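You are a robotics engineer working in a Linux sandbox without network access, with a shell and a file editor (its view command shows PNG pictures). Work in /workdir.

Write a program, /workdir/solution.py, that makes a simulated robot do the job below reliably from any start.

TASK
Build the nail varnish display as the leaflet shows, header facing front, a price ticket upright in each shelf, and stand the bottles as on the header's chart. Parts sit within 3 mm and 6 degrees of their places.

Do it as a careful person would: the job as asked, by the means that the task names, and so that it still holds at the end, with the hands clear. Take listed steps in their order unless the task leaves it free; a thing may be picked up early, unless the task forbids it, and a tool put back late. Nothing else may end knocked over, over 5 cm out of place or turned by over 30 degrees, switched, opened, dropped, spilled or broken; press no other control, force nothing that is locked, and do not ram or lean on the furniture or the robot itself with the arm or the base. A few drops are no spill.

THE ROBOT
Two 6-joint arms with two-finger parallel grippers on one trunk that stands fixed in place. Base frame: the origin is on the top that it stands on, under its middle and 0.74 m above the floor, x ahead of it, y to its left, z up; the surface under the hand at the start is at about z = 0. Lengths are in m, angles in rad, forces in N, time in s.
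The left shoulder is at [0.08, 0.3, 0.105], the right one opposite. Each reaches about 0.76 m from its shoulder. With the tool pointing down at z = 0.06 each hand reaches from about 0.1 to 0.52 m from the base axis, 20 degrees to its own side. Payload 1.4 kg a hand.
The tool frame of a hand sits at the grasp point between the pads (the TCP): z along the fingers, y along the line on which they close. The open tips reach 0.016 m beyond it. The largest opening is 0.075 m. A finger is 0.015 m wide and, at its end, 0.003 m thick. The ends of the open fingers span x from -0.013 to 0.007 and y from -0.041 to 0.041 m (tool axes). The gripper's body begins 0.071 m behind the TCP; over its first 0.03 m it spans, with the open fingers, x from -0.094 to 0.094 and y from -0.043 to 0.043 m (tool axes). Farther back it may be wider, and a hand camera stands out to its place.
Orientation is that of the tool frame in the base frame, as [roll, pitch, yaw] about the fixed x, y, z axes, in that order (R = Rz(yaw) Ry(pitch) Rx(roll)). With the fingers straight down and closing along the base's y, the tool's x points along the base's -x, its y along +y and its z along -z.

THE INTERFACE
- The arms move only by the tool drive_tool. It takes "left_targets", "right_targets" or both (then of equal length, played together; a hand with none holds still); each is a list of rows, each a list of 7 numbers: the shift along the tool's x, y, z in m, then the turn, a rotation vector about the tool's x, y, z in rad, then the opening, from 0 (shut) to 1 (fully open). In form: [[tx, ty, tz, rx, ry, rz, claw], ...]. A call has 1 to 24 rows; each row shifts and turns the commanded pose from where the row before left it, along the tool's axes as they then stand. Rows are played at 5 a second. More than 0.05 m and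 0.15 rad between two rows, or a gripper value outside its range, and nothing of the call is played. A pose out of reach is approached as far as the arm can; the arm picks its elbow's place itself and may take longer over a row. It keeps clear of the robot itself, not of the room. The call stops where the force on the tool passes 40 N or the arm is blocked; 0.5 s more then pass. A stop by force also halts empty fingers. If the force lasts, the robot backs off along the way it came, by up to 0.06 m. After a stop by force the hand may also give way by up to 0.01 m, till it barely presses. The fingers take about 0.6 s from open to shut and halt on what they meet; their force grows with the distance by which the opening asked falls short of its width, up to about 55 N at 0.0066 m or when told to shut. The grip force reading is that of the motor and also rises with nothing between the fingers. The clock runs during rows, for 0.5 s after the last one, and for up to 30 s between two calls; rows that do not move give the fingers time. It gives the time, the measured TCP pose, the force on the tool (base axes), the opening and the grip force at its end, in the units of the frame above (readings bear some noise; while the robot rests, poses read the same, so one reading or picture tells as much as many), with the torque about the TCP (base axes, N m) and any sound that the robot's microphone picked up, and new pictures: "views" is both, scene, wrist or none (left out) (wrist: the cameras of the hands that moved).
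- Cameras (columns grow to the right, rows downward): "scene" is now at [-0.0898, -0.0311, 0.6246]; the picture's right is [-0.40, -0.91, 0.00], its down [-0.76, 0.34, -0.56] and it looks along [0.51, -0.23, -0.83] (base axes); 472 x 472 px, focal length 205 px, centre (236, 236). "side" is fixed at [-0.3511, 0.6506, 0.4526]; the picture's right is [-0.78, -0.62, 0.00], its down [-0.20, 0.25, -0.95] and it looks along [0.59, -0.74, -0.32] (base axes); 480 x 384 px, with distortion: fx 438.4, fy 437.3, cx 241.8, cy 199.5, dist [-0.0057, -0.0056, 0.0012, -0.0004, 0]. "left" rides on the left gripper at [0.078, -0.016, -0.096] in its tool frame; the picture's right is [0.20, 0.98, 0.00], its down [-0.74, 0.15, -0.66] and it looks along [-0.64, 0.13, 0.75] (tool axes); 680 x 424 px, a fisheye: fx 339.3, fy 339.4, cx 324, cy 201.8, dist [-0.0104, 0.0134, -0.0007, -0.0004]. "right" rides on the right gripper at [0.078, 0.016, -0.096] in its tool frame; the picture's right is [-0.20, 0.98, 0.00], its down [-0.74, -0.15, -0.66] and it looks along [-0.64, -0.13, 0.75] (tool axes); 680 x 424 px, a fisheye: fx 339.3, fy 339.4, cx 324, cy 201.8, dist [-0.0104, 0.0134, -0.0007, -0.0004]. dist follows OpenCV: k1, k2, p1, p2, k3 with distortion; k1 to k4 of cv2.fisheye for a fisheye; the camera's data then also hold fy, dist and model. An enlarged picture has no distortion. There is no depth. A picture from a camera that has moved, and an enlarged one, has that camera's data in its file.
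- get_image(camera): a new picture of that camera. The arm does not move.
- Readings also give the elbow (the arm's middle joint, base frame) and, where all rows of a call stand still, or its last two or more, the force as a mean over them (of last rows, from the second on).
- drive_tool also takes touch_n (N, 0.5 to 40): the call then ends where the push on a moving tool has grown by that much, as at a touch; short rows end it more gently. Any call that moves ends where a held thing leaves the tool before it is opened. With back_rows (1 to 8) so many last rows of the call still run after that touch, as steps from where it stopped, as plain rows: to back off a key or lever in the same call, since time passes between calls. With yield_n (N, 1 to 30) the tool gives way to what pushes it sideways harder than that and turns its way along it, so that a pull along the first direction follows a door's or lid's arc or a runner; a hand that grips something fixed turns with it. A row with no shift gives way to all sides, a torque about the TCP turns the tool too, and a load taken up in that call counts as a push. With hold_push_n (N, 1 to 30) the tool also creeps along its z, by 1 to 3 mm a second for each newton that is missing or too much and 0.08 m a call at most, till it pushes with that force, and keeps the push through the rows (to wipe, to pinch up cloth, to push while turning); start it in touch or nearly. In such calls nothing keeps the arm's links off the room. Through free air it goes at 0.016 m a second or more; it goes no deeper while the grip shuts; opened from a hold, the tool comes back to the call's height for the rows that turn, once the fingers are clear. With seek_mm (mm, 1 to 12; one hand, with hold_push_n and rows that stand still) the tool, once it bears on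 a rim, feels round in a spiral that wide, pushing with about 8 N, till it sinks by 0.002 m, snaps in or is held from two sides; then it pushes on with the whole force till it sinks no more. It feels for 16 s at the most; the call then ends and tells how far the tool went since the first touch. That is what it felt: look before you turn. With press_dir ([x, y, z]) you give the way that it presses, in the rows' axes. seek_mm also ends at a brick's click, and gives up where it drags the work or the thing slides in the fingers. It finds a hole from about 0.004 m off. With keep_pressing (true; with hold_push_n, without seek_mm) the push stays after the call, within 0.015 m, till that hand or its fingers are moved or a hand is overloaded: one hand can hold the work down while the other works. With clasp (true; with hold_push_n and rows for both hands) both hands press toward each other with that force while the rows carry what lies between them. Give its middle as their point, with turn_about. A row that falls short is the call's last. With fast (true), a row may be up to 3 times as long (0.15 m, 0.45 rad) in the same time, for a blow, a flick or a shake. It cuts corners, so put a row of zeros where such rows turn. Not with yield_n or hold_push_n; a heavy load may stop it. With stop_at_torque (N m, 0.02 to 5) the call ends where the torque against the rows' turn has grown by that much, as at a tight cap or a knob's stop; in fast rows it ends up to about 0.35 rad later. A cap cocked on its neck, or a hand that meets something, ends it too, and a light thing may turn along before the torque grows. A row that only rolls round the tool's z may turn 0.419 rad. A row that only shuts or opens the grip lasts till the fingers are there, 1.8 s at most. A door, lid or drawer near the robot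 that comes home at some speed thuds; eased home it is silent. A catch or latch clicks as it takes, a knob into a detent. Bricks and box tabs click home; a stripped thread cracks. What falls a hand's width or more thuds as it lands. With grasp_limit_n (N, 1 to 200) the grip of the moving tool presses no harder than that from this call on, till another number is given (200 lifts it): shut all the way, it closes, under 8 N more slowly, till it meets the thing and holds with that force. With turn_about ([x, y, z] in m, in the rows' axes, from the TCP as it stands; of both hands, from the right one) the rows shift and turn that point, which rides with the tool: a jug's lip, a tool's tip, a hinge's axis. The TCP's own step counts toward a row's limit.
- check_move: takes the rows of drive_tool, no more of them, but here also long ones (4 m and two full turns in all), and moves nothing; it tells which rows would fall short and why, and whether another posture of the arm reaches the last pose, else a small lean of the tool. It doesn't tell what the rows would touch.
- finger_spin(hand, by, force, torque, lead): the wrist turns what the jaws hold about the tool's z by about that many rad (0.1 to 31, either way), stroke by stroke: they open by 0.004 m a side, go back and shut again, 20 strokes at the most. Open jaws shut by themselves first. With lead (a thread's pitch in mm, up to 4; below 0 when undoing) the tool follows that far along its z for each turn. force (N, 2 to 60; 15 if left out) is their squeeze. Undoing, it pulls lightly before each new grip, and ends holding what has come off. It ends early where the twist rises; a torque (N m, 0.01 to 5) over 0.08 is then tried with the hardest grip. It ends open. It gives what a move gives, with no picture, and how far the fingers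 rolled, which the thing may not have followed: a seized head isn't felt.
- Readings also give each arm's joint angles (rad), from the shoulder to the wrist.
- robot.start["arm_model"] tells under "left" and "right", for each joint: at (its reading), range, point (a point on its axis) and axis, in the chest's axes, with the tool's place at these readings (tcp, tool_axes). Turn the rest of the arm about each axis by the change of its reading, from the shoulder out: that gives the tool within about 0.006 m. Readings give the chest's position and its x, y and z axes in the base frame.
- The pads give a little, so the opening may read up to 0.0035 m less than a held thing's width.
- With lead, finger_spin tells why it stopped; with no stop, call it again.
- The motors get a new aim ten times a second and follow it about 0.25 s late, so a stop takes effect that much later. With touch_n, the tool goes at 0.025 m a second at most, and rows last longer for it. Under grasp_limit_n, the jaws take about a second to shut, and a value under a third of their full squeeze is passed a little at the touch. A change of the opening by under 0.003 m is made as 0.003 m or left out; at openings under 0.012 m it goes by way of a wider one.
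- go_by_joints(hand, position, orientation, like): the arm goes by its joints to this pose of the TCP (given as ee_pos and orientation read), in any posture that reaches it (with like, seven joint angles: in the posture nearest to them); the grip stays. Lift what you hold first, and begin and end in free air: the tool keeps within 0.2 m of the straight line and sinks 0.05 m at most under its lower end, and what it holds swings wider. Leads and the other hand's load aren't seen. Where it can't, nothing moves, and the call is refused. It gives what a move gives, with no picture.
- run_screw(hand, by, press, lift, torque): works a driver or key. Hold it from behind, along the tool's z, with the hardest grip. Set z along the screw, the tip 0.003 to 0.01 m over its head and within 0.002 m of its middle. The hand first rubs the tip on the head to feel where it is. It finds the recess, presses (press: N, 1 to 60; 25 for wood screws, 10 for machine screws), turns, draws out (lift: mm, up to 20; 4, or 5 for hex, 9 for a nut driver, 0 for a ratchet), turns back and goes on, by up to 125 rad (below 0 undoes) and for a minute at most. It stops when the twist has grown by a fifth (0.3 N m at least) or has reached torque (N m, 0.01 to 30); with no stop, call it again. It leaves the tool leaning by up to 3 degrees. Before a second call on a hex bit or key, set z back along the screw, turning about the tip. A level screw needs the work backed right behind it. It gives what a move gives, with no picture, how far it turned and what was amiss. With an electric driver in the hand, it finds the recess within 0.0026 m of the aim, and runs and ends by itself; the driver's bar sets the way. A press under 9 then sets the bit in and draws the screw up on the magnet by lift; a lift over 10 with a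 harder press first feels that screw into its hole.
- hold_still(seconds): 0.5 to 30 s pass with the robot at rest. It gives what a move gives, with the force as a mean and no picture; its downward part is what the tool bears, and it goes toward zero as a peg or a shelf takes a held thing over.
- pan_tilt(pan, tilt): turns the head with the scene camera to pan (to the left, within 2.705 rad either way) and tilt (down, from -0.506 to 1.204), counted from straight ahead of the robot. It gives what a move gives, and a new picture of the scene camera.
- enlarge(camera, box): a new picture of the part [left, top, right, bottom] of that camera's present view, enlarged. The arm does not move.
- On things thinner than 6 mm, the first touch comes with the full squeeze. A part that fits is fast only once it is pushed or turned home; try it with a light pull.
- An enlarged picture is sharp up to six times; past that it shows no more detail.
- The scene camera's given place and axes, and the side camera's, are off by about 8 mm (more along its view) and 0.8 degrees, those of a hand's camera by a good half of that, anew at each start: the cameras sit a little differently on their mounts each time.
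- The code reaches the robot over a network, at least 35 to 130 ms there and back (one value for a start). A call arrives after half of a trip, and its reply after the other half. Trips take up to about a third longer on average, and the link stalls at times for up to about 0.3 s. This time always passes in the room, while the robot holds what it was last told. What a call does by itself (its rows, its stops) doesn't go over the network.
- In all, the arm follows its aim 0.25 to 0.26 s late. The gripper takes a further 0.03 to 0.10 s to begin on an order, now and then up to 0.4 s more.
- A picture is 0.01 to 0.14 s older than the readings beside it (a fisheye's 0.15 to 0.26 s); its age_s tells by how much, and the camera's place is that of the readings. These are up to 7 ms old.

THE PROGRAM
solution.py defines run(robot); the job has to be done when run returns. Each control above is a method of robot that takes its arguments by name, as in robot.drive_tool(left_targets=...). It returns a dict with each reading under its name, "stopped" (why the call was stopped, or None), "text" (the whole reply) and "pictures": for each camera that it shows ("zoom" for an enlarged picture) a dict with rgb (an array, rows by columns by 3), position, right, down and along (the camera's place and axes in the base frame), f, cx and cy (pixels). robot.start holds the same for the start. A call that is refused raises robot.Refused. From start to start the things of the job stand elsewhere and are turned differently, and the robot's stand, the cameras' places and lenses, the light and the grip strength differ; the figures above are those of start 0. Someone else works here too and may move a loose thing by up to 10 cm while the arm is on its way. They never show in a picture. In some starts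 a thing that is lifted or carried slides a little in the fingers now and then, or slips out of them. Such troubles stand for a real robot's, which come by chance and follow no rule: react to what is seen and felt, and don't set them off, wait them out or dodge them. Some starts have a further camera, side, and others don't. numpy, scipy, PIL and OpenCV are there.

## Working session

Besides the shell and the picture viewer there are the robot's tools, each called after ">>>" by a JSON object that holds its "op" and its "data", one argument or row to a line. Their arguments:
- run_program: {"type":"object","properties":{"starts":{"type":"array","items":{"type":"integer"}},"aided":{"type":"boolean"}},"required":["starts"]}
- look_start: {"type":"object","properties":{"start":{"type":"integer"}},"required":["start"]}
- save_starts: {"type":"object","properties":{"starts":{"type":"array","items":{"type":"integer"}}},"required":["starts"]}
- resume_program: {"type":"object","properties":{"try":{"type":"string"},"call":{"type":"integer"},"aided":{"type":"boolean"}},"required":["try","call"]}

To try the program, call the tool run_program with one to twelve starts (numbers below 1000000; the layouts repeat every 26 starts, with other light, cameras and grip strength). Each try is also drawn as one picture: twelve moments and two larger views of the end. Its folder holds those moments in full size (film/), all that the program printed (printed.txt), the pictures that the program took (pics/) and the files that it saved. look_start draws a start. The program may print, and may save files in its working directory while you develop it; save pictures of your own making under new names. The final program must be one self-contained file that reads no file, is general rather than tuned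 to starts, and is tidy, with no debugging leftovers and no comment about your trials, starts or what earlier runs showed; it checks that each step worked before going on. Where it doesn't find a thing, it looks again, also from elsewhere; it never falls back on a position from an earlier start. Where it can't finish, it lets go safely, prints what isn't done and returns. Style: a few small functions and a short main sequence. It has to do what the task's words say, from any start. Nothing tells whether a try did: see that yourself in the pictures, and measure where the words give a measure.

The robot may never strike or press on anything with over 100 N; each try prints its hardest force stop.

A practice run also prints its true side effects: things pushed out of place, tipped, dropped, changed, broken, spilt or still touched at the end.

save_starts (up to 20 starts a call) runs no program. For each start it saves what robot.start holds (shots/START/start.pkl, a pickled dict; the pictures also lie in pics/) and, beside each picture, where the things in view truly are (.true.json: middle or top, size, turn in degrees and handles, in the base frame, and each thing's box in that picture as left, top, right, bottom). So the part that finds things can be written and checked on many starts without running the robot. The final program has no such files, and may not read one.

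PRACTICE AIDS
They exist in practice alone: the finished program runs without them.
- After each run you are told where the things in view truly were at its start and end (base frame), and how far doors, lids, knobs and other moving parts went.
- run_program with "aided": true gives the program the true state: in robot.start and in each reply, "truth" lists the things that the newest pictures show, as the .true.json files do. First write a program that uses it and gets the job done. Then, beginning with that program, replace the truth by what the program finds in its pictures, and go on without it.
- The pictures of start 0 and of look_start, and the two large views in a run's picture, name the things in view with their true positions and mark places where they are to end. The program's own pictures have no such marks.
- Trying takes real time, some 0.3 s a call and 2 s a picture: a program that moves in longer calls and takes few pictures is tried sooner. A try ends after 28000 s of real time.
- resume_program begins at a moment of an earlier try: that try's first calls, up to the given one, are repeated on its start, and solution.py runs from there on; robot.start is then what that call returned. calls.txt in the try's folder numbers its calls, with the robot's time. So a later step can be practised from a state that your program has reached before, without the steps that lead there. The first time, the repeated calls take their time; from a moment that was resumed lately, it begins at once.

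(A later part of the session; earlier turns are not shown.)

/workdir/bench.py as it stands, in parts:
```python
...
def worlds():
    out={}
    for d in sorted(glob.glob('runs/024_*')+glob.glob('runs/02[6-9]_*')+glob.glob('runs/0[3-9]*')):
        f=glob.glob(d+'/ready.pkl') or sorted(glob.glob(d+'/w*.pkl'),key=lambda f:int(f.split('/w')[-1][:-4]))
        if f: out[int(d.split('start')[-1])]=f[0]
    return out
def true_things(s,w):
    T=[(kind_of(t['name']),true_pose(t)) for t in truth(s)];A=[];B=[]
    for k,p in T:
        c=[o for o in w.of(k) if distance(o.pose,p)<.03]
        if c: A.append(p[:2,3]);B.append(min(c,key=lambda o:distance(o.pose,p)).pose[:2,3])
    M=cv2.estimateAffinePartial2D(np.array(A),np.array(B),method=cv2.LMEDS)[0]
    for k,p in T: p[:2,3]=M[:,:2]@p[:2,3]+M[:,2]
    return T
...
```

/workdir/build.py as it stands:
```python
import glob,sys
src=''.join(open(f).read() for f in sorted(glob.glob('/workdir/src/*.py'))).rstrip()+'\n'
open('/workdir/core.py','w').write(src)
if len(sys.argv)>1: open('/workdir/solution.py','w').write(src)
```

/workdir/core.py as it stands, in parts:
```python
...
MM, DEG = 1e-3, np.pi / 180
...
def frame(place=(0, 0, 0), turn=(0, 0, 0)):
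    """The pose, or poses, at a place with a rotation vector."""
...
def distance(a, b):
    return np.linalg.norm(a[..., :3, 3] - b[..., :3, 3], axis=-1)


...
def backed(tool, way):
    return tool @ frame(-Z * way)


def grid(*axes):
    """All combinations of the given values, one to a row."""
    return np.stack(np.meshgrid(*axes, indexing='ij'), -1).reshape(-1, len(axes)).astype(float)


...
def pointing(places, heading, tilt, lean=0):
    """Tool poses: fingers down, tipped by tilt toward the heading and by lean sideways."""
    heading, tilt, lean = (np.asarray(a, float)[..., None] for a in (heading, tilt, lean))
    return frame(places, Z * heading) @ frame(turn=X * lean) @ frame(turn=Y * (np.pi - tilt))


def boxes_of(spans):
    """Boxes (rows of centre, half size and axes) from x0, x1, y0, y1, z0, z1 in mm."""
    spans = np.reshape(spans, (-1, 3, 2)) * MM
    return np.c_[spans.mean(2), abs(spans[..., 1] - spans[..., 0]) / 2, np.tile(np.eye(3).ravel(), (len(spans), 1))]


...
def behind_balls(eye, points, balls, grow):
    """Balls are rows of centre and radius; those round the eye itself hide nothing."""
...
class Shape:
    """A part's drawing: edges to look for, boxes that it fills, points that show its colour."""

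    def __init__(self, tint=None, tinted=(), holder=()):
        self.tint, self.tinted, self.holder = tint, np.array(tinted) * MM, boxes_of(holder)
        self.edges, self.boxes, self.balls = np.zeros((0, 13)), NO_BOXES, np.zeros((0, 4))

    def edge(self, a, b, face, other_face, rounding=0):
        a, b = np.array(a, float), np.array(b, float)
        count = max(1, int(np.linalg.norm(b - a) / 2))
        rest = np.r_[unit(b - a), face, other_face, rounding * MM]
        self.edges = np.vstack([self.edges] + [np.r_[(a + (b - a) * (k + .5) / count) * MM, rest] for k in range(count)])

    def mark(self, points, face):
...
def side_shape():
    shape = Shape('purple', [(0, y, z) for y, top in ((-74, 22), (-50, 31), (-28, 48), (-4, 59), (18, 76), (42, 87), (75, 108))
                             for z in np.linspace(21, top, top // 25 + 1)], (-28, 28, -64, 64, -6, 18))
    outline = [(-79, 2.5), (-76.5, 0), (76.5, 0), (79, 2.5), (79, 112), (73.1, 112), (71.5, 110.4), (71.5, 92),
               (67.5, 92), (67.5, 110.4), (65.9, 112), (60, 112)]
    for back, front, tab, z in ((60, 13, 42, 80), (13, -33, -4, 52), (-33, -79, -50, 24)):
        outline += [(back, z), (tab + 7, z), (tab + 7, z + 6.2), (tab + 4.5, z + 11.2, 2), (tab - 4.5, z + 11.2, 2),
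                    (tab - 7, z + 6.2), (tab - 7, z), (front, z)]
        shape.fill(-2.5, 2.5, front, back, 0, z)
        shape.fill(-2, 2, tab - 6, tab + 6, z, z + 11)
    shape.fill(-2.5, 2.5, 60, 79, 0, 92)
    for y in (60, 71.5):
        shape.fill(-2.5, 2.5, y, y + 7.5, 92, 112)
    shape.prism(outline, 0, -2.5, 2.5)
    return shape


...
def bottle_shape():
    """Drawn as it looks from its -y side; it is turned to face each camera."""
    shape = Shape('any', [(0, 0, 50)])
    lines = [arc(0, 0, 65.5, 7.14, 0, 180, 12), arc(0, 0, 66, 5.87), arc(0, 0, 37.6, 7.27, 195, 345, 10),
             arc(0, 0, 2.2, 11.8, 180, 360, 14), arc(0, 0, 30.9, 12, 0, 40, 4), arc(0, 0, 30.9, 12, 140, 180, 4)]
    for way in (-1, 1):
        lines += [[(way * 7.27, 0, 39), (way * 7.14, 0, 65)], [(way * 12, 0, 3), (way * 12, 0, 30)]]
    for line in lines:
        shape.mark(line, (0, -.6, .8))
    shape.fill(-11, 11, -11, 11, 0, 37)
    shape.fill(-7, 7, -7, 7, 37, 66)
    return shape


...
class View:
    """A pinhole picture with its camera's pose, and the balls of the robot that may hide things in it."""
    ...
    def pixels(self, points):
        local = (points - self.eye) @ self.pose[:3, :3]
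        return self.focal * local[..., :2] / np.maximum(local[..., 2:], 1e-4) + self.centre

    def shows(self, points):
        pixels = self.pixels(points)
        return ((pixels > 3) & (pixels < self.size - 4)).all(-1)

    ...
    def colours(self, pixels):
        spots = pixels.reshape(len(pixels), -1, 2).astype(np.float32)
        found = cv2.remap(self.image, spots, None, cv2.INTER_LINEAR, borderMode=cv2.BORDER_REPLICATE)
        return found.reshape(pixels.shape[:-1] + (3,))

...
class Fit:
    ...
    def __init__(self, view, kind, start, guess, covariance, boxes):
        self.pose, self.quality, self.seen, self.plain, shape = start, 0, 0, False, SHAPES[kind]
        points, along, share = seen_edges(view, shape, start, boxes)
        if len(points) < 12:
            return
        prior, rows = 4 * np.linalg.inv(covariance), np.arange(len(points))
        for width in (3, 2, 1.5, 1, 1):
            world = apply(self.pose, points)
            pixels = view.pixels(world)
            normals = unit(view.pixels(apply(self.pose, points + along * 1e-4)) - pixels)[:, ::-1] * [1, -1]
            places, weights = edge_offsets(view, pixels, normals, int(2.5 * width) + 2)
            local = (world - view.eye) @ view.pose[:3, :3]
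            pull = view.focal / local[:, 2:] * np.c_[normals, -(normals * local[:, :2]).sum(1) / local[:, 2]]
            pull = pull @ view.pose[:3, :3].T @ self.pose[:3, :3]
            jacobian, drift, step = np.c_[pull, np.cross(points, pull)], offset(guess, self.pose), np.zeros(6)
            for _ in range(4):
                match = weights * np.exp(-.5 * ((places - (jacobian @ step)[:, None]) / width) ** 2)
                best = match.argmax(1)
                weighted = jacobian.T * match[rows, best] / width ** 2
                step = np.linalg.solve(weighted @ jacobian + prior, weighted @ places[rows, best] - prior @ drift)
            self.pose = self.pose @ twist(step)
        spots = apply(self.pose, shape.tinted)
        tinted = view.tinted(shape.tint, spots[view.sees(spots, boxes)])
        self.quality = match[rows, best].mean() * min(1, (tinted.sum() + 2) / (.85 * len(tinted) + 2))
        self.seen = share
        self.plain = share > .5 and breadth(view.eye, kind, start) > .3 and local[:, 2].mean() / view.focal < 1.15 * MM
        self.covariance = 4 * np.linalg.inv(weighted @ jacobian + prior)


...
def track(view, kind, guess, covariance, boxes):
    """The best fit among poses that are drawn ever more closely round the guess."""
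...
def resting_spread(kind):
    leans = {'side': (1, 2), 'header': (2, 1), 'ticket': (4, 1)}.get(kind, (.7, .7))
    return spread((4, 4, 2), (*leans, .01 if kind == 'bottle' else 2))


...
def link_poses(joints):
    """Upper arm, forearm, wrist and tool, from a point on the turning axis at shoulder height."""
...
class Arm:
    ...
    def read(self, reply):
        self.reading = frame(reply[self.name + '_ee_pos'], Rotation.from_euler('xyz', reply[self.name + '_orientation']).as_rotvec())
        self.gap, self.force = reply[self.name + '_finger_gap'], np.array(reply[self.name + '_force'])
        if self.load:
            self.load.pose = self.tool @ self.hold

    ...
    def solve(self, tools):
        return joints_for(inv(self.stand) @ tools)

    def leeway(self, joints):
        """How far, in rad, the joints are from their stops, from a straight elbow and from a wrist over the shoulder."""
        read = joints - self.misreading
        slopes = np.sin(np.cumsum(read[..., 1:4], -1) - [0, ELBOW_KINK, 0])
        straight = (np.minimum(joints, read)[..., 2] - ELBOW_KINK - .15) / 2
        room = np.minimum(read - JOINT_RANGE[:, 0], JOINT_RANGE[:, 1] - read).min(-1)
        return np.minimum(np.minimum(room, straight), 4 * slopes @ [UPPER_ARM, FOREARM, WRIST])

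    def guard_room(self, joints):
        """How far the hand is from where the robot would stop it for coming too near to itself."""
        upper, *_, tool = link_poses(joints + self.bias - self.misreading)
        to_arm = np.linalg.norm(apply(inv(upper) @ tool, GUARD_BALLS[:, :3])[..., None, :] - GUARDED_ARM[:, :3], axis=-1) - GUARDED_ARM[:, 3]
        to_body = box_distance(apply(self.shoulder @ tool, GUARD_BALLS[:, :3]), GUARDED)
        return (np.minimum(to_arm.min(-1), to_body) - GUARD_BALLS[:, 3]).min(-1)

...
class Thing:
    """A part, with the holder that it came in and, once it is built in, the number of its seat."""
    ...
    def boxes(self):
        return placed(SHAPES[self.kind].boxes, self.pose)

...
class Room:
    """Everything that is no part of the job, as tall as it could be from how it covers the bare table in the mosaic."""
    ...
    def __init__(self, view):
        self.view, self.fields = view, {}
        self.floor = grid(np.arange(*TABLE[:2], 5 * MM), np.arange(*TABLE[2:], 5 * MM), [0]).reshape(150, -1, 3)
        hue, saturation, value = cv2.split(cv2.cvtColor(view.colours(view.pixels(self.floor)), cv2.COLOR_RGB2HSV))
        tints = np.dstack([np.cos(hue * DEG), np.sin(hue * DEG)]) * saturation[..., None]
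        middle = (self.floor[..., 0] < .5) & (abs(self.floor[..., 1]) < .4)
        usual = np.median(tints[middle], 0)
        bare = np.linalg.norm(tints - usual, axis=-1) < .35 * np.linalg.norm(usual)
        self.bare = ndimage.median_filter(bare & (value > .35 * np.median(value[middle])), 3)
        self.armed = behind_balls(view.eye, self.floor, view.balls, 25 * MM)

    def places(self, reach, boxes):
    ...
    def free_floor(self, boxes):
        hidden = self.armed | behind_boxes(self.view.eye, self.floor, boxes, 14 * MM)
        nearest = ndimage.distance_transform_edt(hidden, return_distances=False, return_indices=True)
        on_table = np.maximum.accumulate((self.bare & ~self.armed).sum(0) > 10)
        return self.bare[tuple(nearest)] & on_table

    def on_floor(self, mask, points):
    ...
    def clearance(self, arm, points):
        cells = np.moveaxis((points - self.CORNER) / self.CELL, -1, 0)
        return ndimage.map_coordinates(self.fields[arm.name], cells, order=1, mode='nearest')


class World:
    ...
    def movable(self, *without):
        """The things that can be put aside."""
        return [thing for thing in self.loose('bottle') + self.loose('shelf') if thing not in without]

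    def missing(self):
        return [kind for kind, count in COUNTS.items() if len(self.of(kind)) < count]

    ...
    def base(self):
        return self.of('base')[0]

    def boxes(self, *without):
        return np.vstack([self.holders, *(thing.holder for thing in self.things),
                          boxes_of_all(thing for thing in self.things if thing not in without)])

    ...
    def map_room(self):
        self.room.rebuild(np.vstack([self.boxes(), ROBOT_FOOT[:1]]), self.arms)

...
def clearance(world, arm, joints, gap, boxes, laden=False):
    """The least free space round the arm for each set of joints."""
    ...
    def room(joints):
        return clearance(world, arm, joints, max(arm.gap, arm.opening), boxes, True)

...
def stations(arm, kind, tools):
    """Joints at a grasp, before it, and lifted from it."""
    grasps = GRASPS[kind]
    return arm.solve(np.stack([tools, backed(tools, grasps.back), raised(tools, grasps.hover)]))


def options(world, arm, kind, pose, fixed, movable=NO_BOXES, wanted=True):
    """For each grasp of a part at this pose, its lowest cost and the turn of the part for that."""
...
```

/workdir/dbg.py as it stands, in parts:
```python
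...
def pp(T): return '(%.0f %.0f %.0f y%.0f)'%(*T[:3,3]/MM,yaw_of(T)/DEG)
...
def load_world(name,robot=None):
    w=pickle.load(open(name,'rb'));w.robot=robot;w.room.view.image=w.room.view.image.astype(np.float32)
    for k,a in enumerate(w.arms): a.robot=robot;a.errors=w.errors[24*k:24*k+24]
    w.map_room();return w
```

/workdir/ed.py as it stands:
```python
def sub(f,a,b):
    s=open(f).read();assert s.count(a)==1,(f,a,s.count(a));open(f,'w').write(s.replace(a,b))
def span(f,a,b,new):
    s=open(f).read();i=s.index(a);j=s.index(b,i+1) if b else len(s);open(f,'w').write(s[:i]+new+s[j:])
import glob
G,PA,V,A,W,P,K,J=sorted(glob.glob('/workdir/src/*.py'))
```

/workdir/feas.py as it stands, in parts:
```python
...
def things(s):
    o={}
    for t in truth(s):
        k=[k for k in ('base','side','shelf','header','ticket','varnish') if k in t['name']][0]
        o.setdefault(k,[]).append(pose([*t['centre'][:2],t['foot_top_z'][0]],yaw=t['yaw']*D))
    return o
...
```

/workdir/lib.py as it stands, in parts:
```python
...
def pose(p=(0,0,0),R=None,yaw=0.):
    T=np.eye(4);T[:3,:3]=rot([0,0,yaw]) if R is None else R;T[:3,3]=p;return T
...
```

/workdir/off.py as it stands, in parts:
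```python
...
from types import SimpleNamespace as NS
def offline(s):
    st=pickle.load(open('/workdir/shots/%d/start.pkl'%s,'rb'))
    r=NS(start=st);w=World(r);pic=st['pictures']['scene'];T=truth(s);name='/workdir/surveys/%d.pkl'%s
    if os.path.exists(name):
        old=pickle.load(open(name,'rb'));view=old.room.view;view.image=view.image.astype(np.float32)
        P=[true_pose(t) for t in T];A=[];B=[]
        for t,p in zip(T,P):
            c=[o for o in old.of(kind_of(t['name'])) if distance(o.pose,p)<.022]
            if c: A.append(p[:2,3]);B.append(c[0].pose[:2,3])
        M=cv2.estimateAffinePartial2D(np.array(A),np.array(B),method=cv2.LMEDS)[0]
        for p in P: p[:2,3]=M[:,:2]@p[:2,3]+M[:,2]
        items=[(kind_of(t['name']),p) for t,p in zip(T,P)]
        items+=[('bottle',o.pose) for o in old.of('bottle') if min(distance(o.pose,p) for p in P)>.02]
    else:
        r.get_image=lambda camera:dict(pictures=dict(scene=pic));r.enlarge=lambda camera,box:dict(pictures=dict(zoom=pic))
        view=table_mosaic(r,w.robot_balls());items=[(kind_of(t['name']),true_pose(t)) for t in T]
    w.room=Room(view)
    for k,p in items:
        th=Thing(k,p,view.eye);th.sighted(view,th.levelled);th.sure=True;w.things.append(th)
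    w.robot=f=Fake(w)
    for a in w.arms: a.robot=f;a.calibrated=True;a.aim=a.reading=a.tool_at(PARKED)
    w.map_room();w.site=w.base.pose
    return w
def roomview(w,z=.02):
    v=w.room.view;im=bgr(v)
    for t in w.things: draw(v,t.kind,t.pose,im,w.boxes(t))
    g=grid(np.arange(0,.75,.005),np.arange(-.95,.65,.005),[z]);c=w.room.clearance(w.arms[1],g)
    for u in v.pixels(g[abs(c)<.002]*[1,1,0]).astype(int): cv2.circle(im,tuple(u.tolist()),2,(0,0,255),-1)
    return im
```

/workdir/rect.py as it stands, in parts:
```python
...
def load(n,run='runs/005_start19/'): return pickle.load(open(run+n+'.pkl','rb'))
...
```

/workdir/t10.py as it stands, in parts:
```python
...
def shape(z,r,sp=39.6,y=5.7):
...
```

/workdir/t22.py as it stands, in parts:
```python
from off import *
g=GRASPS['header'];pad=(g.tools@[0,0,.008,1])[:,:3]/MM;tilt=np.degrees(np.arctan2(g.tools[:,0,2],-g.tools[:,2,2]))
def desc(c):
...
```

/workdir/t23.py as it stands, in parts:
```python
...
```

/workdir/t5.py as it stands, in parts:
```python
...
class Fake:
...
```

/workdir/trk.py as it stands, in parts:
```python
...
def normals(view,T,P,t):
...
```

```bash
cd /workdir; python3 - <<'E'
from ed import *
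sub(W,"""        bare = np.linalg.norm(tints - usual, axis=-1) < .35 * np.linalg.norm(usual)
        self.bare = ndimage.median_filter(bare & (value > .35 * np.median(value[middle])), 3)
        self.armed = behind_balls(view.eye, self.floor, view.balls, 25 * MM)
""","""        unlike = np.linalg.norm(tints - usual, axis=-1) / np.linalg.norm(usual) + (value < .35 * np.median(value[middle]))
        self.armed = behind_balls(view.eye, self.floor, view.balls, 25 * MM)
        self.on_table = np.maximum.accumulate(((unlike < .18) & ~self.armed).sum(0) > 6)  # a wall stands at its right end
        self.bare = ndimage.median_filter(unlike < .35, 3) & self.on_table
""")
sub(W,"""        on_table = np.maximum.accumulate((self.bare & ~self.armed).sum(0) > 10)
        return self.bare[tuple(nearest)] & on_table
""","""        return self.bare[tuple(nearest)] & self.on_table
""")
sub('dbg.py',"    w.map_room();return w","    w.room=Room(w.room.view);w.map_room();return w")
E
python3 build.py; cat bench2.py
```

```text
"""wrist tracking from the truth"""
from bench import *
import collections
Q=collections.defaultdict(list);bad=[]
for s,f in worlds().items():
    if s<130: continue
    w=pickle.load(open(f,'rb'));T=true_things(s,w);T+=[('bottle',o.pose) for o in w.of('bottle') if err('bottle',o.pose,T)[0]>15]
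    things=[Thing(k,p,np.zeros(3)) for k,p in T];w.things=things
    for g in sorted(glob.glob(os.path.dirname(f)+'/looks/*.pkl'))[3:30]:
        L=pickle.load(open(g,'rb'));lens=np.diag([L['focal']]*2+[1.]);lens[:2,2]=L['centre'];v=View(cv2.imdecode(L['rgb'],1),L['pose'],lens,L['balls'])
        for t in things:
            if t.kind in sys.argv and v.shows(t.pose[None,:3,3])[0]:
                fit=track(v,t.kind,t.pose,resting_spread(t.kind),w.boxes(t))
                if fit.seen>.5:
                    d=distance(fit.pose,t.pose)/MM;Q[t.kind].append(fit.quality)
                    if fit.quality<GOOD_FIT or d>10:
                        im=bgr(v);draw(v,t.kind,fit.pose,im,w.boxes(t));c=np.clip(v.pixels(apply(t.pose,SHAPES[t.kind].balls[:,:3])).mean(0).astype(int),110,570)
                        im=im[c[1]-110:c[1]+110,c[0]-110:c[0]+110].copy();cv2.putText(im,'%d:%s %.2f %.0f b%.2f'%(s,g[-7:-4],fit.quality,d,breadth(v,t.kind,t.pose)),(2,14),0,.5,(0,255,255),1);bad.append((fit.quality,im))
for k in Q: print(k,len(Q[k]),np.percentile(Q[k],[0,5,25,50,75]))
bad.sort(key=lambda b:b[0]);print(len(bad));cv2.imwrite('pics/a.png',stack([b[1] for b in bad[::len(bad)//32+1]],8))
```

```bash
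cd /workdir; cat > bench3.py <<'E'
"""fit quality at right and at displaced poses, with variants"""
from bench import *
import collections
Q=collections.defaultdict(list);rng=np.random.default_rng(1)
_eo=core.edge_offsets
def boosted(view, pixels, normals, reach):
    steps = np.arange(-reach - 2, reach + 3)
    sideways = np.array([-1.5, 0, 1.5])[:, None] * (normals[:, ::-1] * [-1, 1])[:, None, None]
    patch = view.colours(pixels[:, None, None] + steps[:, None, None] * normals[:, None, None] + sideways)
    patch = np.where(patch<110, 2*np.sqrt(110*(np.maximum(patch,0)+8))-2*np.sqrt(110*118)+110, patch)
    slope = np.linalg.norm((patch[:, 2:] - patch[:, :-2]).mean(2), axis=-1) / 2
    askew = np.linalg.norm(patch[:, 2:-2, 2] - patch[:, 2:-2, 0], axis=-1) / 3
    a, b, c = slope[:, :-2], slope[:, 1:-1], slope[:, 2:]
    peak = (b > a) & (b >= c) & (b > 1)
    weights = peak * b / (b + 2.5) * b ** 2 / (b ** 2 + 6 * askew ** 2 + 1e-6)
    return steps[2:-2] + peak * .5 * (a - c) / np.minimum(a - 2 * b + c, -1e-6), weights
for s,f in worlds().items():
    if s<145: continue
    w=pickle.load(open(f,'rb'))
    for g in sorted(glob.glob(os.path.dirname(f)+'/looks/*.pkl'))[4::2][:10]:
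        L=pickle.load(open(g,'rb'));lens=np.diag([L['focal']]*2+[1.]);lens[:2,2]=L['centre'];v=View(cv2.imdecode(L['rgb'],1),L['pose'],lens,L['balls'])
        for t in w.things:
            if t.kind=='base' or t.kind=='bottle' and rng.random()<.7 or not v.shows(t.pose[None,:3,3])[0]: continue
            a=rng.uniform(0,6.3);off=frame([np.cos(a)*.04,np.sin(a)*.04,0])@t.pose
            for name,fn in (('old',_eo),('new',boosted)):
                core.edge_offsets=fn
                for tag,p in (('right',t.pose),('off',off)):
                    fit=track(v,t.kind,p,resting_spread(t.kind),w.boxes(t))
                    if fit.plain and (tag=='right' or min(distance(fit.pose,o.pose) for o in w.of(t.kind))>.015): Q[t.kind,name,tag].append(fit.quality)
for k in sorted(Q): print(k,len(Q[k]),np.percentile(Q[k],[0,2,10,50] if k[2]=='right' else [50,90,98,100]))
E
time OMP_NUM_THREADS=1 python3 bench3.py
```

```text
('bottle', 'new', 'off') 98 [0.172 0.296 0.366 0.487]
('bottle', 'new', 'right') 91 [0.387 0.44  0.494 0.562]
('bottle', 'old', 'off') 95 [0.17  0.289 0.36  0.484]
('bottle', 'old', 'right') 91 [0.393 0.433 0.488 0.565]
('header', 'new', 'off') 13 [0.252 0.351 0.397 0.411]
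('header', 'new', 'right') 15 [0.683 0.693 0.73  0.798]
('header', 'old', 'off') 13 [0.292 0.359 0.365 0.367]
('header', 'old', 'right') 15 [0.682 0.695 0.74  0.814]
('shelf', 'new', 'off') 65 [0.158 0.473 0.58  0.6  ]
('shelf', 'new', 'right') 68 [0.664 0.687 0.711 0.802]
('shelf', 'old', 'off') 65 [0.194 0.5   0.593 0.602]
('shelf', 'old', 'right') 68 [0.655 0.685 0.708 0.797]
('side', 'new', 'off') 60 [0.141 0.253 0.29  0.311]
('side', 'new', 'right') 84 [0.417 0.448 0.494 0.568]
('side', 'old', 'off') 61 [0.149 0.251 0.288 0.292]
('side', 'old', 'right') 83 [0.423 0.444 0.493 0.559]
('ticket', 'new', 'off') 49 [0.104 0.313 0.572 0.578]
('ticket', 'new', 'right') 63 [0.516 0.554 0.616 0.723]
('ticket', 'old', 'off') 46 [0.102 0.304 0.566 0.572]
('ticket', 'old', 'right') 61 [0.573 0.582 0.611 0.708]
real	2m56.583s
user	2m55.107s
sys	0m1.604s
```

```bash
cd /workdir; python3 - <<'E'
from ed import *
sub(PA,'''    """A part's drawing: edges to look for, boxes that it fills, points that show its colour."""

    def __init__(self, tint=None, tinted=(), holder=()):
        self.tint, self.tinted, self.holder = tint, np.array(tinted) * MM, boxes_of(holder)
''','''    """A part's drawing: edges to look for and how crisp they are, boxes that it fills, points that show its colour."""

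    def __init__(self, tint, tinted, holder=(), crisp=1.):
        self.tint, self.tinted, self.holder, self.crisp = tint, np.array(tinted) * MM, boxes_of(holder), crisp
''')
sub(PA,"(-28, 28, -64, 64, -6, 18))","(-28, 28, -64, 64, -6, 18), .83)")
sub(PA,"Shape('any', [(0, 0, 50)])","Shape('any', [(0, 0, 50)], crisp=.93)")
sub(V,"self.quality = match[rows, best].mean() * min","self.quality = match[rows, best].mean() / shape.crisp * min")
E
python3 build.py; cat t5.py | head -40; cat dry.py
```

```text
from dbg import *
from types import SimpleNamespace as NS
# dry run of calibrate with a fake robot (no pictures)
class Fake:
    def __init__(s,w): s.w=w;s.rows=0
    def check_move(s,**k): return dict(text="")
    def drive_tool(s,**k):
        n=[x for x in k if 'targets' in x][0];name=n.split('_')[0];a=[a for a in s.w.arms if a.name==name][0];R=np.array(k[n]);s.rows+=len(R)
        assert np.linalg.norm(R[:,:3],axis=1).max()<.05 and np.linalg.norm(R[:,3:6],axis=1).max()<.15,(np.linalg.norm(R[:,:3],axis=1).max(),np.linalg.norm(R[:,3:6],axis=1).max())
        T=a.aim
        for r in R: T=T@twist(r[:6])
        return {name+"_ee_pos":T[:3,3],name+'_orientation':Rotation.from_matrix(T[:3,:3]).as_euler('xyz'),name+'_finger_gap':a.opening,name+'_force':[0,0,0],'stopped':None}
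if __name__=='__main__':
  for f in sys.argv[1:]:
    w=load_world(f);r=Fake(w)
    for a in w.arms: a.robot=r;a.play([a.aimed]*0+list(between(a.aimed,PARKED,.01)))
    def look(arm): print('   ',arm.name,(arm.joints/DEG).round(),r.rows,'%.1f'%(time.time()-t0));return None,{w.base:NS(quality=1)}
    w.look=look;t0=time.time()
    for a in w.arms[::-1]:
        try: calibrate(w,a)
        except Trouble as e: print(e)
"""whole job offline with perfect senses"""
import off,dev
from dev import *
from types import SimpleNamespace as NS
def look(w,arm,things=None):
    return None,{t:NS(quality=1,seen=1) for t in w.things}
World.look=look;dev.save_world=lambda *a:0
_grip=Arm.grip;_pick=core.pick
def pick(w,m): S['m']=m;return _pick(w,m)
core.pick=pick
_read=Arm.read
def read(a,r):
    _read(a,r)
    if a.opening==0: a.gap=S['m'].width
Arm.read=read
World.bottle_seats=lambda w: dict(zip([n for n in range(9) if not w.seated('bottle',n)],w.loose('bottle')))
World.missing=lambda w: []
import dbg
_route=core.route;NF=[0]
def route(w,arm,goal):
    try: return _route(w,arm,goal)
    except Trouble:
        NF[0]+=1;w.dump=(arm.name,goal);dbg.save_world(w,'pics/rf%d_%d.pkl'%(s,NF[0]));raise
core.route=route
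for s in map(int,sys.argv[1:]):
    w=off.offline(s);out=[];dev.log=lambda *a: out.append(' '.join(map(str,a)));t0=time.time()
    try:
        w.site=core.choose_site(w);t1=time.time();core.persist(w,core.set_up_base)
        for k,n in STEPS[:9+len(w.of('bottle'))]: core.persist(w,core.fill_seat,k,n)
        res='ok'
    except Trouble as e: res='FAIL %s'%e
    M=[l for l in out if l.startswith('MOVE')];open('pics/dry%d.txt'%s,'w').write('\n'.join(out))
    print(s,res,pp(w.site) if distance(w.site,off.offline(s).base.pose)>.001 else '','moves',len(M),'rows',w.robot.rows,'%.0f+%.0fs'%(t1-t0,time.time()-t1),[' '.join(l.split()[1:5]) for l in M if 'None' in l or float(l.split()[4])>3.5],[l[8:50] for l in out if 'TROUBLE' in l][:3],flush=True)
```

```bash
cd /workdir; mkdir -p real; cat > mkreal.py <<'E'
from bench import *
import shutil
for s,f in worlds().items():
    w=pickle.load(open(f,'rb'))
    if s==154:
        T=[p for k,p in true_things(s,w) if k=='side' and distance(p,w.of('side')[0].pose)>.02];t=Thing('side',T[0],np.zeros(3));t.sure=True;w.things.append(t)
    ok=not w.missing() and all(t.sure for t in w.things)
    print(s,s%26,ok,[a.calibrated for a in w.arms],end='; ')
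    if ok: pickle.dump(w,open('real/%d.pkl'%(s%26),'wb'))
E
python3 mkreal.py; ls real | wc -l
python3 - <<'E'
s=open('/workdir/off.py').read()
i=s.index('def offline');j=s.index('def roomview')
s=s[:i]+'''def offline(s):
    w=load_world('/workdir/real/%d.pkl'%s);w.robot=f=Fake(w)
    for a in w.arms: a.robot=f;a.bias=np.zeros(6);a.aim=a.reading=a.shoulder@link_poses(PARKED-a.misreading)[3]
    w.site=w.base.pose
    return w
'''+s[j:]
open('/workdir/off.py','w').write(s)
E
time OMP_NUM_THREADS=1 python3 t22.py
```

```text
104 0 True [np.True_, np.True_]; 107 3 True [np.True_, np.True_]; 108 4 True [np.True_, np.True_]; 111 7 True [np.True_, np.True_]; 117 13 True [np.True_, np.True_]; 123 19 True [np.True_, np.True_]; 132 2 False [np.True_, np.True_]; 135 5 True [np.True_, np.True_]; 136 6 True [np.True_, np.True_]; 138 8 False [np.True_, np.True_]; 139 9 False [np.True_, np.True_]; 140 10 True [np.True_, np.True_]; 141 11 True [np.True_, np.True_]; 142 12 True [np.True_, np.True_]; 144 14 False [np.True_, np.True_]; 145 15 True [np.True_, np.True_]; 146 16 True [np.True_, np.True_]; 147 17 True [np.True_, np.True_]; 157 1 True [np.True_, np.True_]; 158 2 True [np.True_, np.True_]; 165 9 True [np.True_, np.True_]; 170 14 True [np.True_, np.True_]; 148 18 True [np.True_, np.True_]; 150 20 True [np.True_, np.True_]; 151 21 True [np.True_, np.True_]; 152 22 True [np.True_, np.True_]; 153 23 True [np.True_, np.True_]; 154 24 True [np.True_, np.True_]; 155 25 True [np.True_, np.True_]; 164 8 True [np.True_, np.True_]; 26
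 0 base (411 -200 0 y-101)   hdr (550 -4 5 y-94)      pick L   3[  60..  60] R  13[ -75.. -30] place L   8[  75..  90] R   -             inf inf
 1 base (242 -19 0 y2)       hdr (504 207 6 y-91)     pick L   1[  30..  30] R   6[ -90.. -60] place L   2[  30..  30] R   -             3.4 inf
 2 base (301 -205 0 y0)      hdr (396 46 6 y-94)      pick L  24[  15..  75] R   7[ -45.. -30] place L   -             R  13[  30..  60] inf inf
 3 base (380 106 0 y-90)     hdr (529 286 6 y-113)    pick L  14[ -45.. -15] R   -             place L   -             R  12[ -90.. -45] inf inf
 4 base (399 -232 0 y-91)    hdr (581 -52 5 y-73)     pick L   8[  60..  90] R   -             place L  11[  75.. 105] R   -             1.9 inf
 5 base (241 -122 0 y10)     hdr (513 130 4 y-76)     pick L  20[  15..  75] R   -             place L   -             R   6[  30..  30] inf inf
 6 base (351 -26 0 y81)      hdr (474 182 6 y-112)    pick L   -             R   4[ -60.. -45] place L  12[ -75.. -30] R  22[  30..  90] inf inf
 7 base (376 -130 0 y-87)    hdr (521 -7 6 y-91)      pick L   8[  45..  75] R   5[ -60.. -45] place L  13[  45..  90] R   -             1.7 inf
 8 base (337 -298 0 y-83)    hdr (556 -156 5 y99)     pick L   8[ -90.. -60] R   -             place L  14[  60.. 105] R   -             inf inf
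 9 base (346 -212 0 y-91)    hdr (488 -37 6 y-108)    pick L   -             R   7[ -45.. -30] place L  13[  60.. 105] R   -             inf inf
10 base (398 93 0 y-99)      hdr (554 288 6 y-91)     pick L   -             R   1[ -90.. -90] place L   -             R  15[ -90.. -45] inf 2.6
11 base (402 -226 0 y-89)    hdr (566 10 6 y-61)      pick L  11[  45..  90] R   -             place L  11[  75.. 105] R   -             1.8 inf
12 base (382 100 0 y-14)     hdr (577 250 6 y-52)     pick L  13[  30..  90] R   -             place L  21[  30..  90] R   -             1.3 inf
13 base (342 -93 0 y-90)     hdr (444 164 4 y-103)    pick L   2[  15..  30] R   1[ -45.. -45] place L  15[  45..  90] R   -             inf inf
14 base (390 -337 0 y-178)   hdr (556 -172 5 y-55)    pick L  10[  45..  90] R   -             place L   -             R  22[ -90.. -30] inf inf
15 base (344 -114 0 y-82)    hdr (500 119 8 y-76)     pick L  23[  15..  75] R   -             place L  15[  45..  90] R   -             1.4 inf
16 base (367 -210 0 y-90)    hdr (441 -7 5 y-64)      pick L  17[  15..  90] R   -             place L  13[  60.. 105] R   -             1.6 inf
17 base (211 130 0 y6)       hdr (435 202 5 y-112)    pick L   -             R  11[ -90.. -45] place L   1[  30..  30] R   -             inf inf
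18 base (389 51 0 y-3)       hdr (491 343 7 y-98)     pick L  10[ -30.. -15] R   -             place L  22[  30..  90] R   7[  60..  75] inf inf
19 base (307 32 0 y-89)      hdr (547 216 5 y-67)     pick L  23[  15..  75] R   -             place L  13[  30..  75] R  15[ -90.. -45] 1.6 inf
20 base (431 -205 0 y-6)     hdr (536 29 5 y-114)     pick L   -             R   2[ -45.. -30] place L  13[  45..  90] R  20[  30..  90] inf inf
21 base (412 -212 0 y72)     hdr (545 10 4 y-86)      pick L  13[  30..  90] R   2[ -60.. -60] place L  13[ -90.. -45] R   3[  30..  30] inf inf
22 base (394 -309 0 y-176)   hdr (512 -54 8 y-86)     pick L  11[  45..  90] R   6[ -60.. -30] place L   -             R  22[ -90.. -30] inf 2.0
23 base (341 29 0 y12)       hdr (472 227 5 y-91)     pick L   -             R   5[ -75.. -60] place L  10[  30..  60] R   7[  45..  60] inf inf
24 base (218 72 0 y-6)       hdr (516 338 7 y-71)     pick L   -             R   -             place L   3[  30..  30] R   -             inf inf
25 base (348 132 0 y172)     hdr (462 352 5 y-100)    pick L  18[ -45.. -15] R   -             place L  22[ -90.. -30] R   2[ -60.. -60] 1.2 inf
real	0m17.006s
user	0m16.169s
sys	0m0.828s
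```

```bash
cd /workdir; time OMP_NUM_THREADS=1 python3 t23.py | sed -E 's/he0 [^;|]*;?//'
```

```text
 0 (411 -200 0 y-101) | PICK bo:-
 1 (242 -19 0 y2)  | PICK
 2 (301 -205 0 y0)  ti0 pl -/1 dir 2,5,-; ti1 pl -/1 dir 1,4,-; ti2 pl -/1 dir 1,4,- | PICK ti:3 ti:- bo:-
 3 (380 106 0 y-90)  | PICK
 4 (399 -232 0 y-91)  | PICK
 5 (241 -122 0 y10) | PICK bo:-
 6 (351 -26 0 y81) si0 pl -/0 dir -,-; si1 pl 2/- dir -,-;  bo0 pl -/-; bo1 pl -/-; bo2 pl -/- | PICK
 7 (376 -130 0 y-87)  | PICK
 8 (337 -298 0 y-83) | PICK
 9 (346 -212 0 y-91) | PICK
10 (398 93 0 y-99)  | PICK
11 (402 -226 0 y-89)  | PICK bo:-
12 (382 100 0 y-14)  | PICK
13 (342 -93 0 y-90) | PICK
14 (390 -337 0 y-178) | PICK
15 (344 -114 0 y-82)  | PICK
16 (367 -210 0 y-90) ti0 pl 2/1 dir 2,2,6; ti1 pl 1/1 dir 2,1,5; ti2 pl 1/1 dir 2,1,5 | PICK ti:5 bo:-
17 (211 130 0 y6) | PICK sh:-
18 (389 51 0 y-3) | PICK
19 (307 32 0 y-89)  | PICK
20 (431 -205 0 y-6) | PICK
21 (412 -212 0 y72) si0 pl -/0 dir -,-; si1 pl -/1 dir -,-;  bo0 pl -/-; bo1 pl -/-; bo2 pl -/- | PICK
22 (394 -309 0 y-176)  | PICK sh:-
23 (341 29 0 y12)  ti0 pl 1/1 dir 5,2,2; ti1 pl 1/1 dir 5,1,2; ti2 pl 1/1 dir 5,1,2 | PICK ti:3
24 (218 72 0 y-6) | PICK he:-
25 (348 132 0 y172) ti1 pl 1/- dir -,-,2; ti2 pl 1/- dir -,-,2 | PICK
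real	0m45.039s
user	0m44.085s
sys	0m0.920s
```

```bash
cd /workdir; cat > t32.py <<'E'
from off import *
for s in (0,2,5,11,16,17,22,24):
    w=offline(s);mv=w.movable()
    for t in w.things:
        if t.kind=='base': continue
        c=[options(w,a,t.kind,t.pose,w.boxes(t,*mv))[0].min() for a in w.arms]
        if min(c)>4:
            g=GRASPS[t.kind];out=[]
            for a in w.arms:
                J=stations(a,t.kind,(t.pose@g.turns)[:,None]@g.tools);lee=a.leeway(J);ok=lee.min(0)>2*DEG
                if ok.any():
                    j=J[:,ok];gap=np.broadcast_to(g.openings,ok.shape)[ok]
                    out.append('%s able %d room %.1f guard %.1f roomonly %.1f'%(a.name,ok.sum(),clearance(w,a,j,gap,w.boxes(t,*mv)).min(0).max()/MM,a.guard_room(j).min(0).max()/MM,clearance(w,a,j,gap,NO_BOXES).min(0).max()/MM))
                else: out.append('%s lee %s'%(a.name,np.round(lee.reshape(3,-1).max(1)/DEG)))
            print(s,t.kind,pp(t.pose),out)
E
OMP_NUM_THREADS=1 python3 t32.py
```

```text
0 bottle (150 -399 -1 y-149) ['left lee [-6. -6. -6.]', 'right able 53 room -6.8 guard -1.7 roomonly -6.8']
2 ticket (492 -525 7 y76) ['left lee [-5. -5. -5.]', 'right able 178 room -4.8 guard 233.2 roomonly -4.8']
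2 bottle (135 -347 -1 y-55) ['left able 1 room -22.0 guard -0.9 roomonly -22.0', 'right able 42 room -67.0 guard -16.4 roomonly -67.0']
5 bottle (137 -304 -1 y-143) ['left able 10 room -3.4 guard 9.3 roomonly -3.4', 'right able 34 room -109.7 guard -26.3 roomonly -109.7']
11 bottle (136 -359 -1 y-74) ['left lee [ 3. 12. -6.]', 'right able 37 room -72.1 guard -17.7 roomonly -72.1']
16 ticket (475 -514 7 y-99) ['left lee [-7. -7. -7.]', 'right able 282 room 1.7 guard 247.7 roomonly 1.7']
16 bottle (161 -344 0 y-142) ['left able 3 room -21.0 guard 23.2 roomonly -21.0', 'right able 42 room -48.7 guard -10.3 roomonly -48.7']
17 shelf (592 298 -0 y-75) ['left able 3 room -13.4 guard 266.5 roomonly 8.8', 'right lee [-7. -7. -7.]']
22 shelf (584 -68 1 y88) ['left lee [-6.  0. -6.]', 'right able 10 room -0.3 guard 277.0 roomonly 10.0']
24 header (516 338 7 y-71) ['left lee [ 8. -6. -3.]', 'right lee [-7. -7. -7.]']
```

```bash
cd /workdir; cat > t33.py <<'E'
from off import *
for s,(x,y) in ((0,(150,-399)),(2,(135,-347)),(5,(137,-304)),(11,(136,-359)),(16,(161,-344))):
    w=offline(s);mv=w.movable();t=min(w.of('bottle'),key=lambda t:np.hypot(t.pose[0,3]-x*MM,t.pose[1,3]-y*MM));bx=w.boxes(t,*mv)
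    G=grid(np.arange(0,360,5),np.arange(-50,70,5),(45,52,60),(-8,0,8))
    tools=backed(pointing(t.pose[:3,3]+Z*G[:,2:3]*MM,G[:,0]*DEG,G[:,1]*DEG),8*MM)
    tools=tools@frame(turn=X*G[:,3:]*DEG)
    for a in w.arms:
        j=a.solve(tools);ok=np.flatnonzero(a.leeway(j)>2*DEG)
        if not len(ok): print(s,a.name,'none');continue
        c=clearance(w,a,j[ok],.03,bx);good=ok[c>1.5*MM];b=ok[c.argmax()]
        msg='%d %s able %d good %d (lean0: %d) best %.1f at %s guard %.1f joints %s'%(s,a.name,len(ok),len(good),(G[good,3]==0).sum(),c.max()/MM,G[b],a.guard_room(j[b])/MM,np.round(j[b]/DEG))
        print(msg)
        if len(good): print('     heading',np.unique(G[good,0]),'tilt',np.unique(G[good,1]),'z',np.unique(G[good,2]))
E
OMP_NUM_THREADS=1 python3 t33.py
```

```text
0 left able 178 good 0 (lean0: 0) best -10.4 at [240.  65.  60.  -8.] guard -1.8 joints [-78.  67.  34.  16. -30.  19.]
0 right able 9248 good 708 (lean0: 271) best 29.1 at [  5. -25.  60.   8.] guard 7.3 joints [-19.  -8. 134.  75. -17. -22.]
     heading [  0.   5.  10.  15.  20.  25.  30.  35.  40.  45. 330. 335. 340. 345. 350. 355.] tilt [-50. -45. -40. -35. -30. -25. -20. -15. -10.  -5.   0.   5.] z [45. 52. 60.]
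2 left able 586 good 3 (lean0: 1) best 3.7 at [245.  65.  60.   8.] guard 9.7 joints [-73.  60.  47.  18. -45.  23.]
     heading [235. 245.] tilt [60. 65.] z [60.]
2 right able 8785 good 22 (lean0: 0) best 9.1 at [ 25. -35.  45.  -8.] guard 3.5 joints [ -5.   5. 133.  77.  -9. -24.]
     heading [  5.  10.  15.  20.  25.  30.  35.  40. 305.] tilt [-50. -45. -40. -35. -30.] z [45. 52. 60.]
5 left able 1103 good 96 (lean0: 28) best 12.5 at [215.  60.  60.  -8.] guard 17.9 joints [-71.  58.  45.  38. -52.  50.]
     heading [ 30. 210. 215. 220. 225. 230. 235. 240. 245. 250. 255. 260. 265. 270.] tilt [-50.  45.  50.  55.  60.  65.] z [45. 52. 60.]
5 right able 8570 good 6 (lean0: 0) best 8.0 at [305. -50.  45.   8.] guard 2.0 joints [-32.  21. 128.  81.   9.  14.]
     heading [305. 310. 315. 325.] tilt [-50. -45.] z [45. 52. 60.]
11 left able 504 good 0 (lean0: 0) best -11.7 at [240.  65.  45.   8.] guard 7.1 joints [-73.  71.  28.  29. -50.  28.]
11 right able 8433 good 0 (lean0: 0) best -13.7 at [ 25. -35.  45.  -8.] guard -3.4 joints [ -7.   2. 137.  77. -10. -25.]
16 left able 663 good 4 (lean0: 2) best 2.8 at [240.  65.  60.   8.] guard 33.6 joints [-71.  63.  40.  26. -51.  29.]
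     heading [230. 240.] tilt [65.] z [52. 60.]
16 right able 8806 good 201 (lean0: 38) best 34.8 at [290. -35.  52.   8.] guard 8.7 joints [-47.   6. 131.  79.   5.  19.]
     heading [ 20.  25.  30.  35.  40.  45.  50.  55. 275. 280. 285. 290. 295. 300. 305. 310. 315. 320.] tilt [-50. -45. -40. -35. -30. -25. -20. -15. -10.] z [45. 52. 60.]
```

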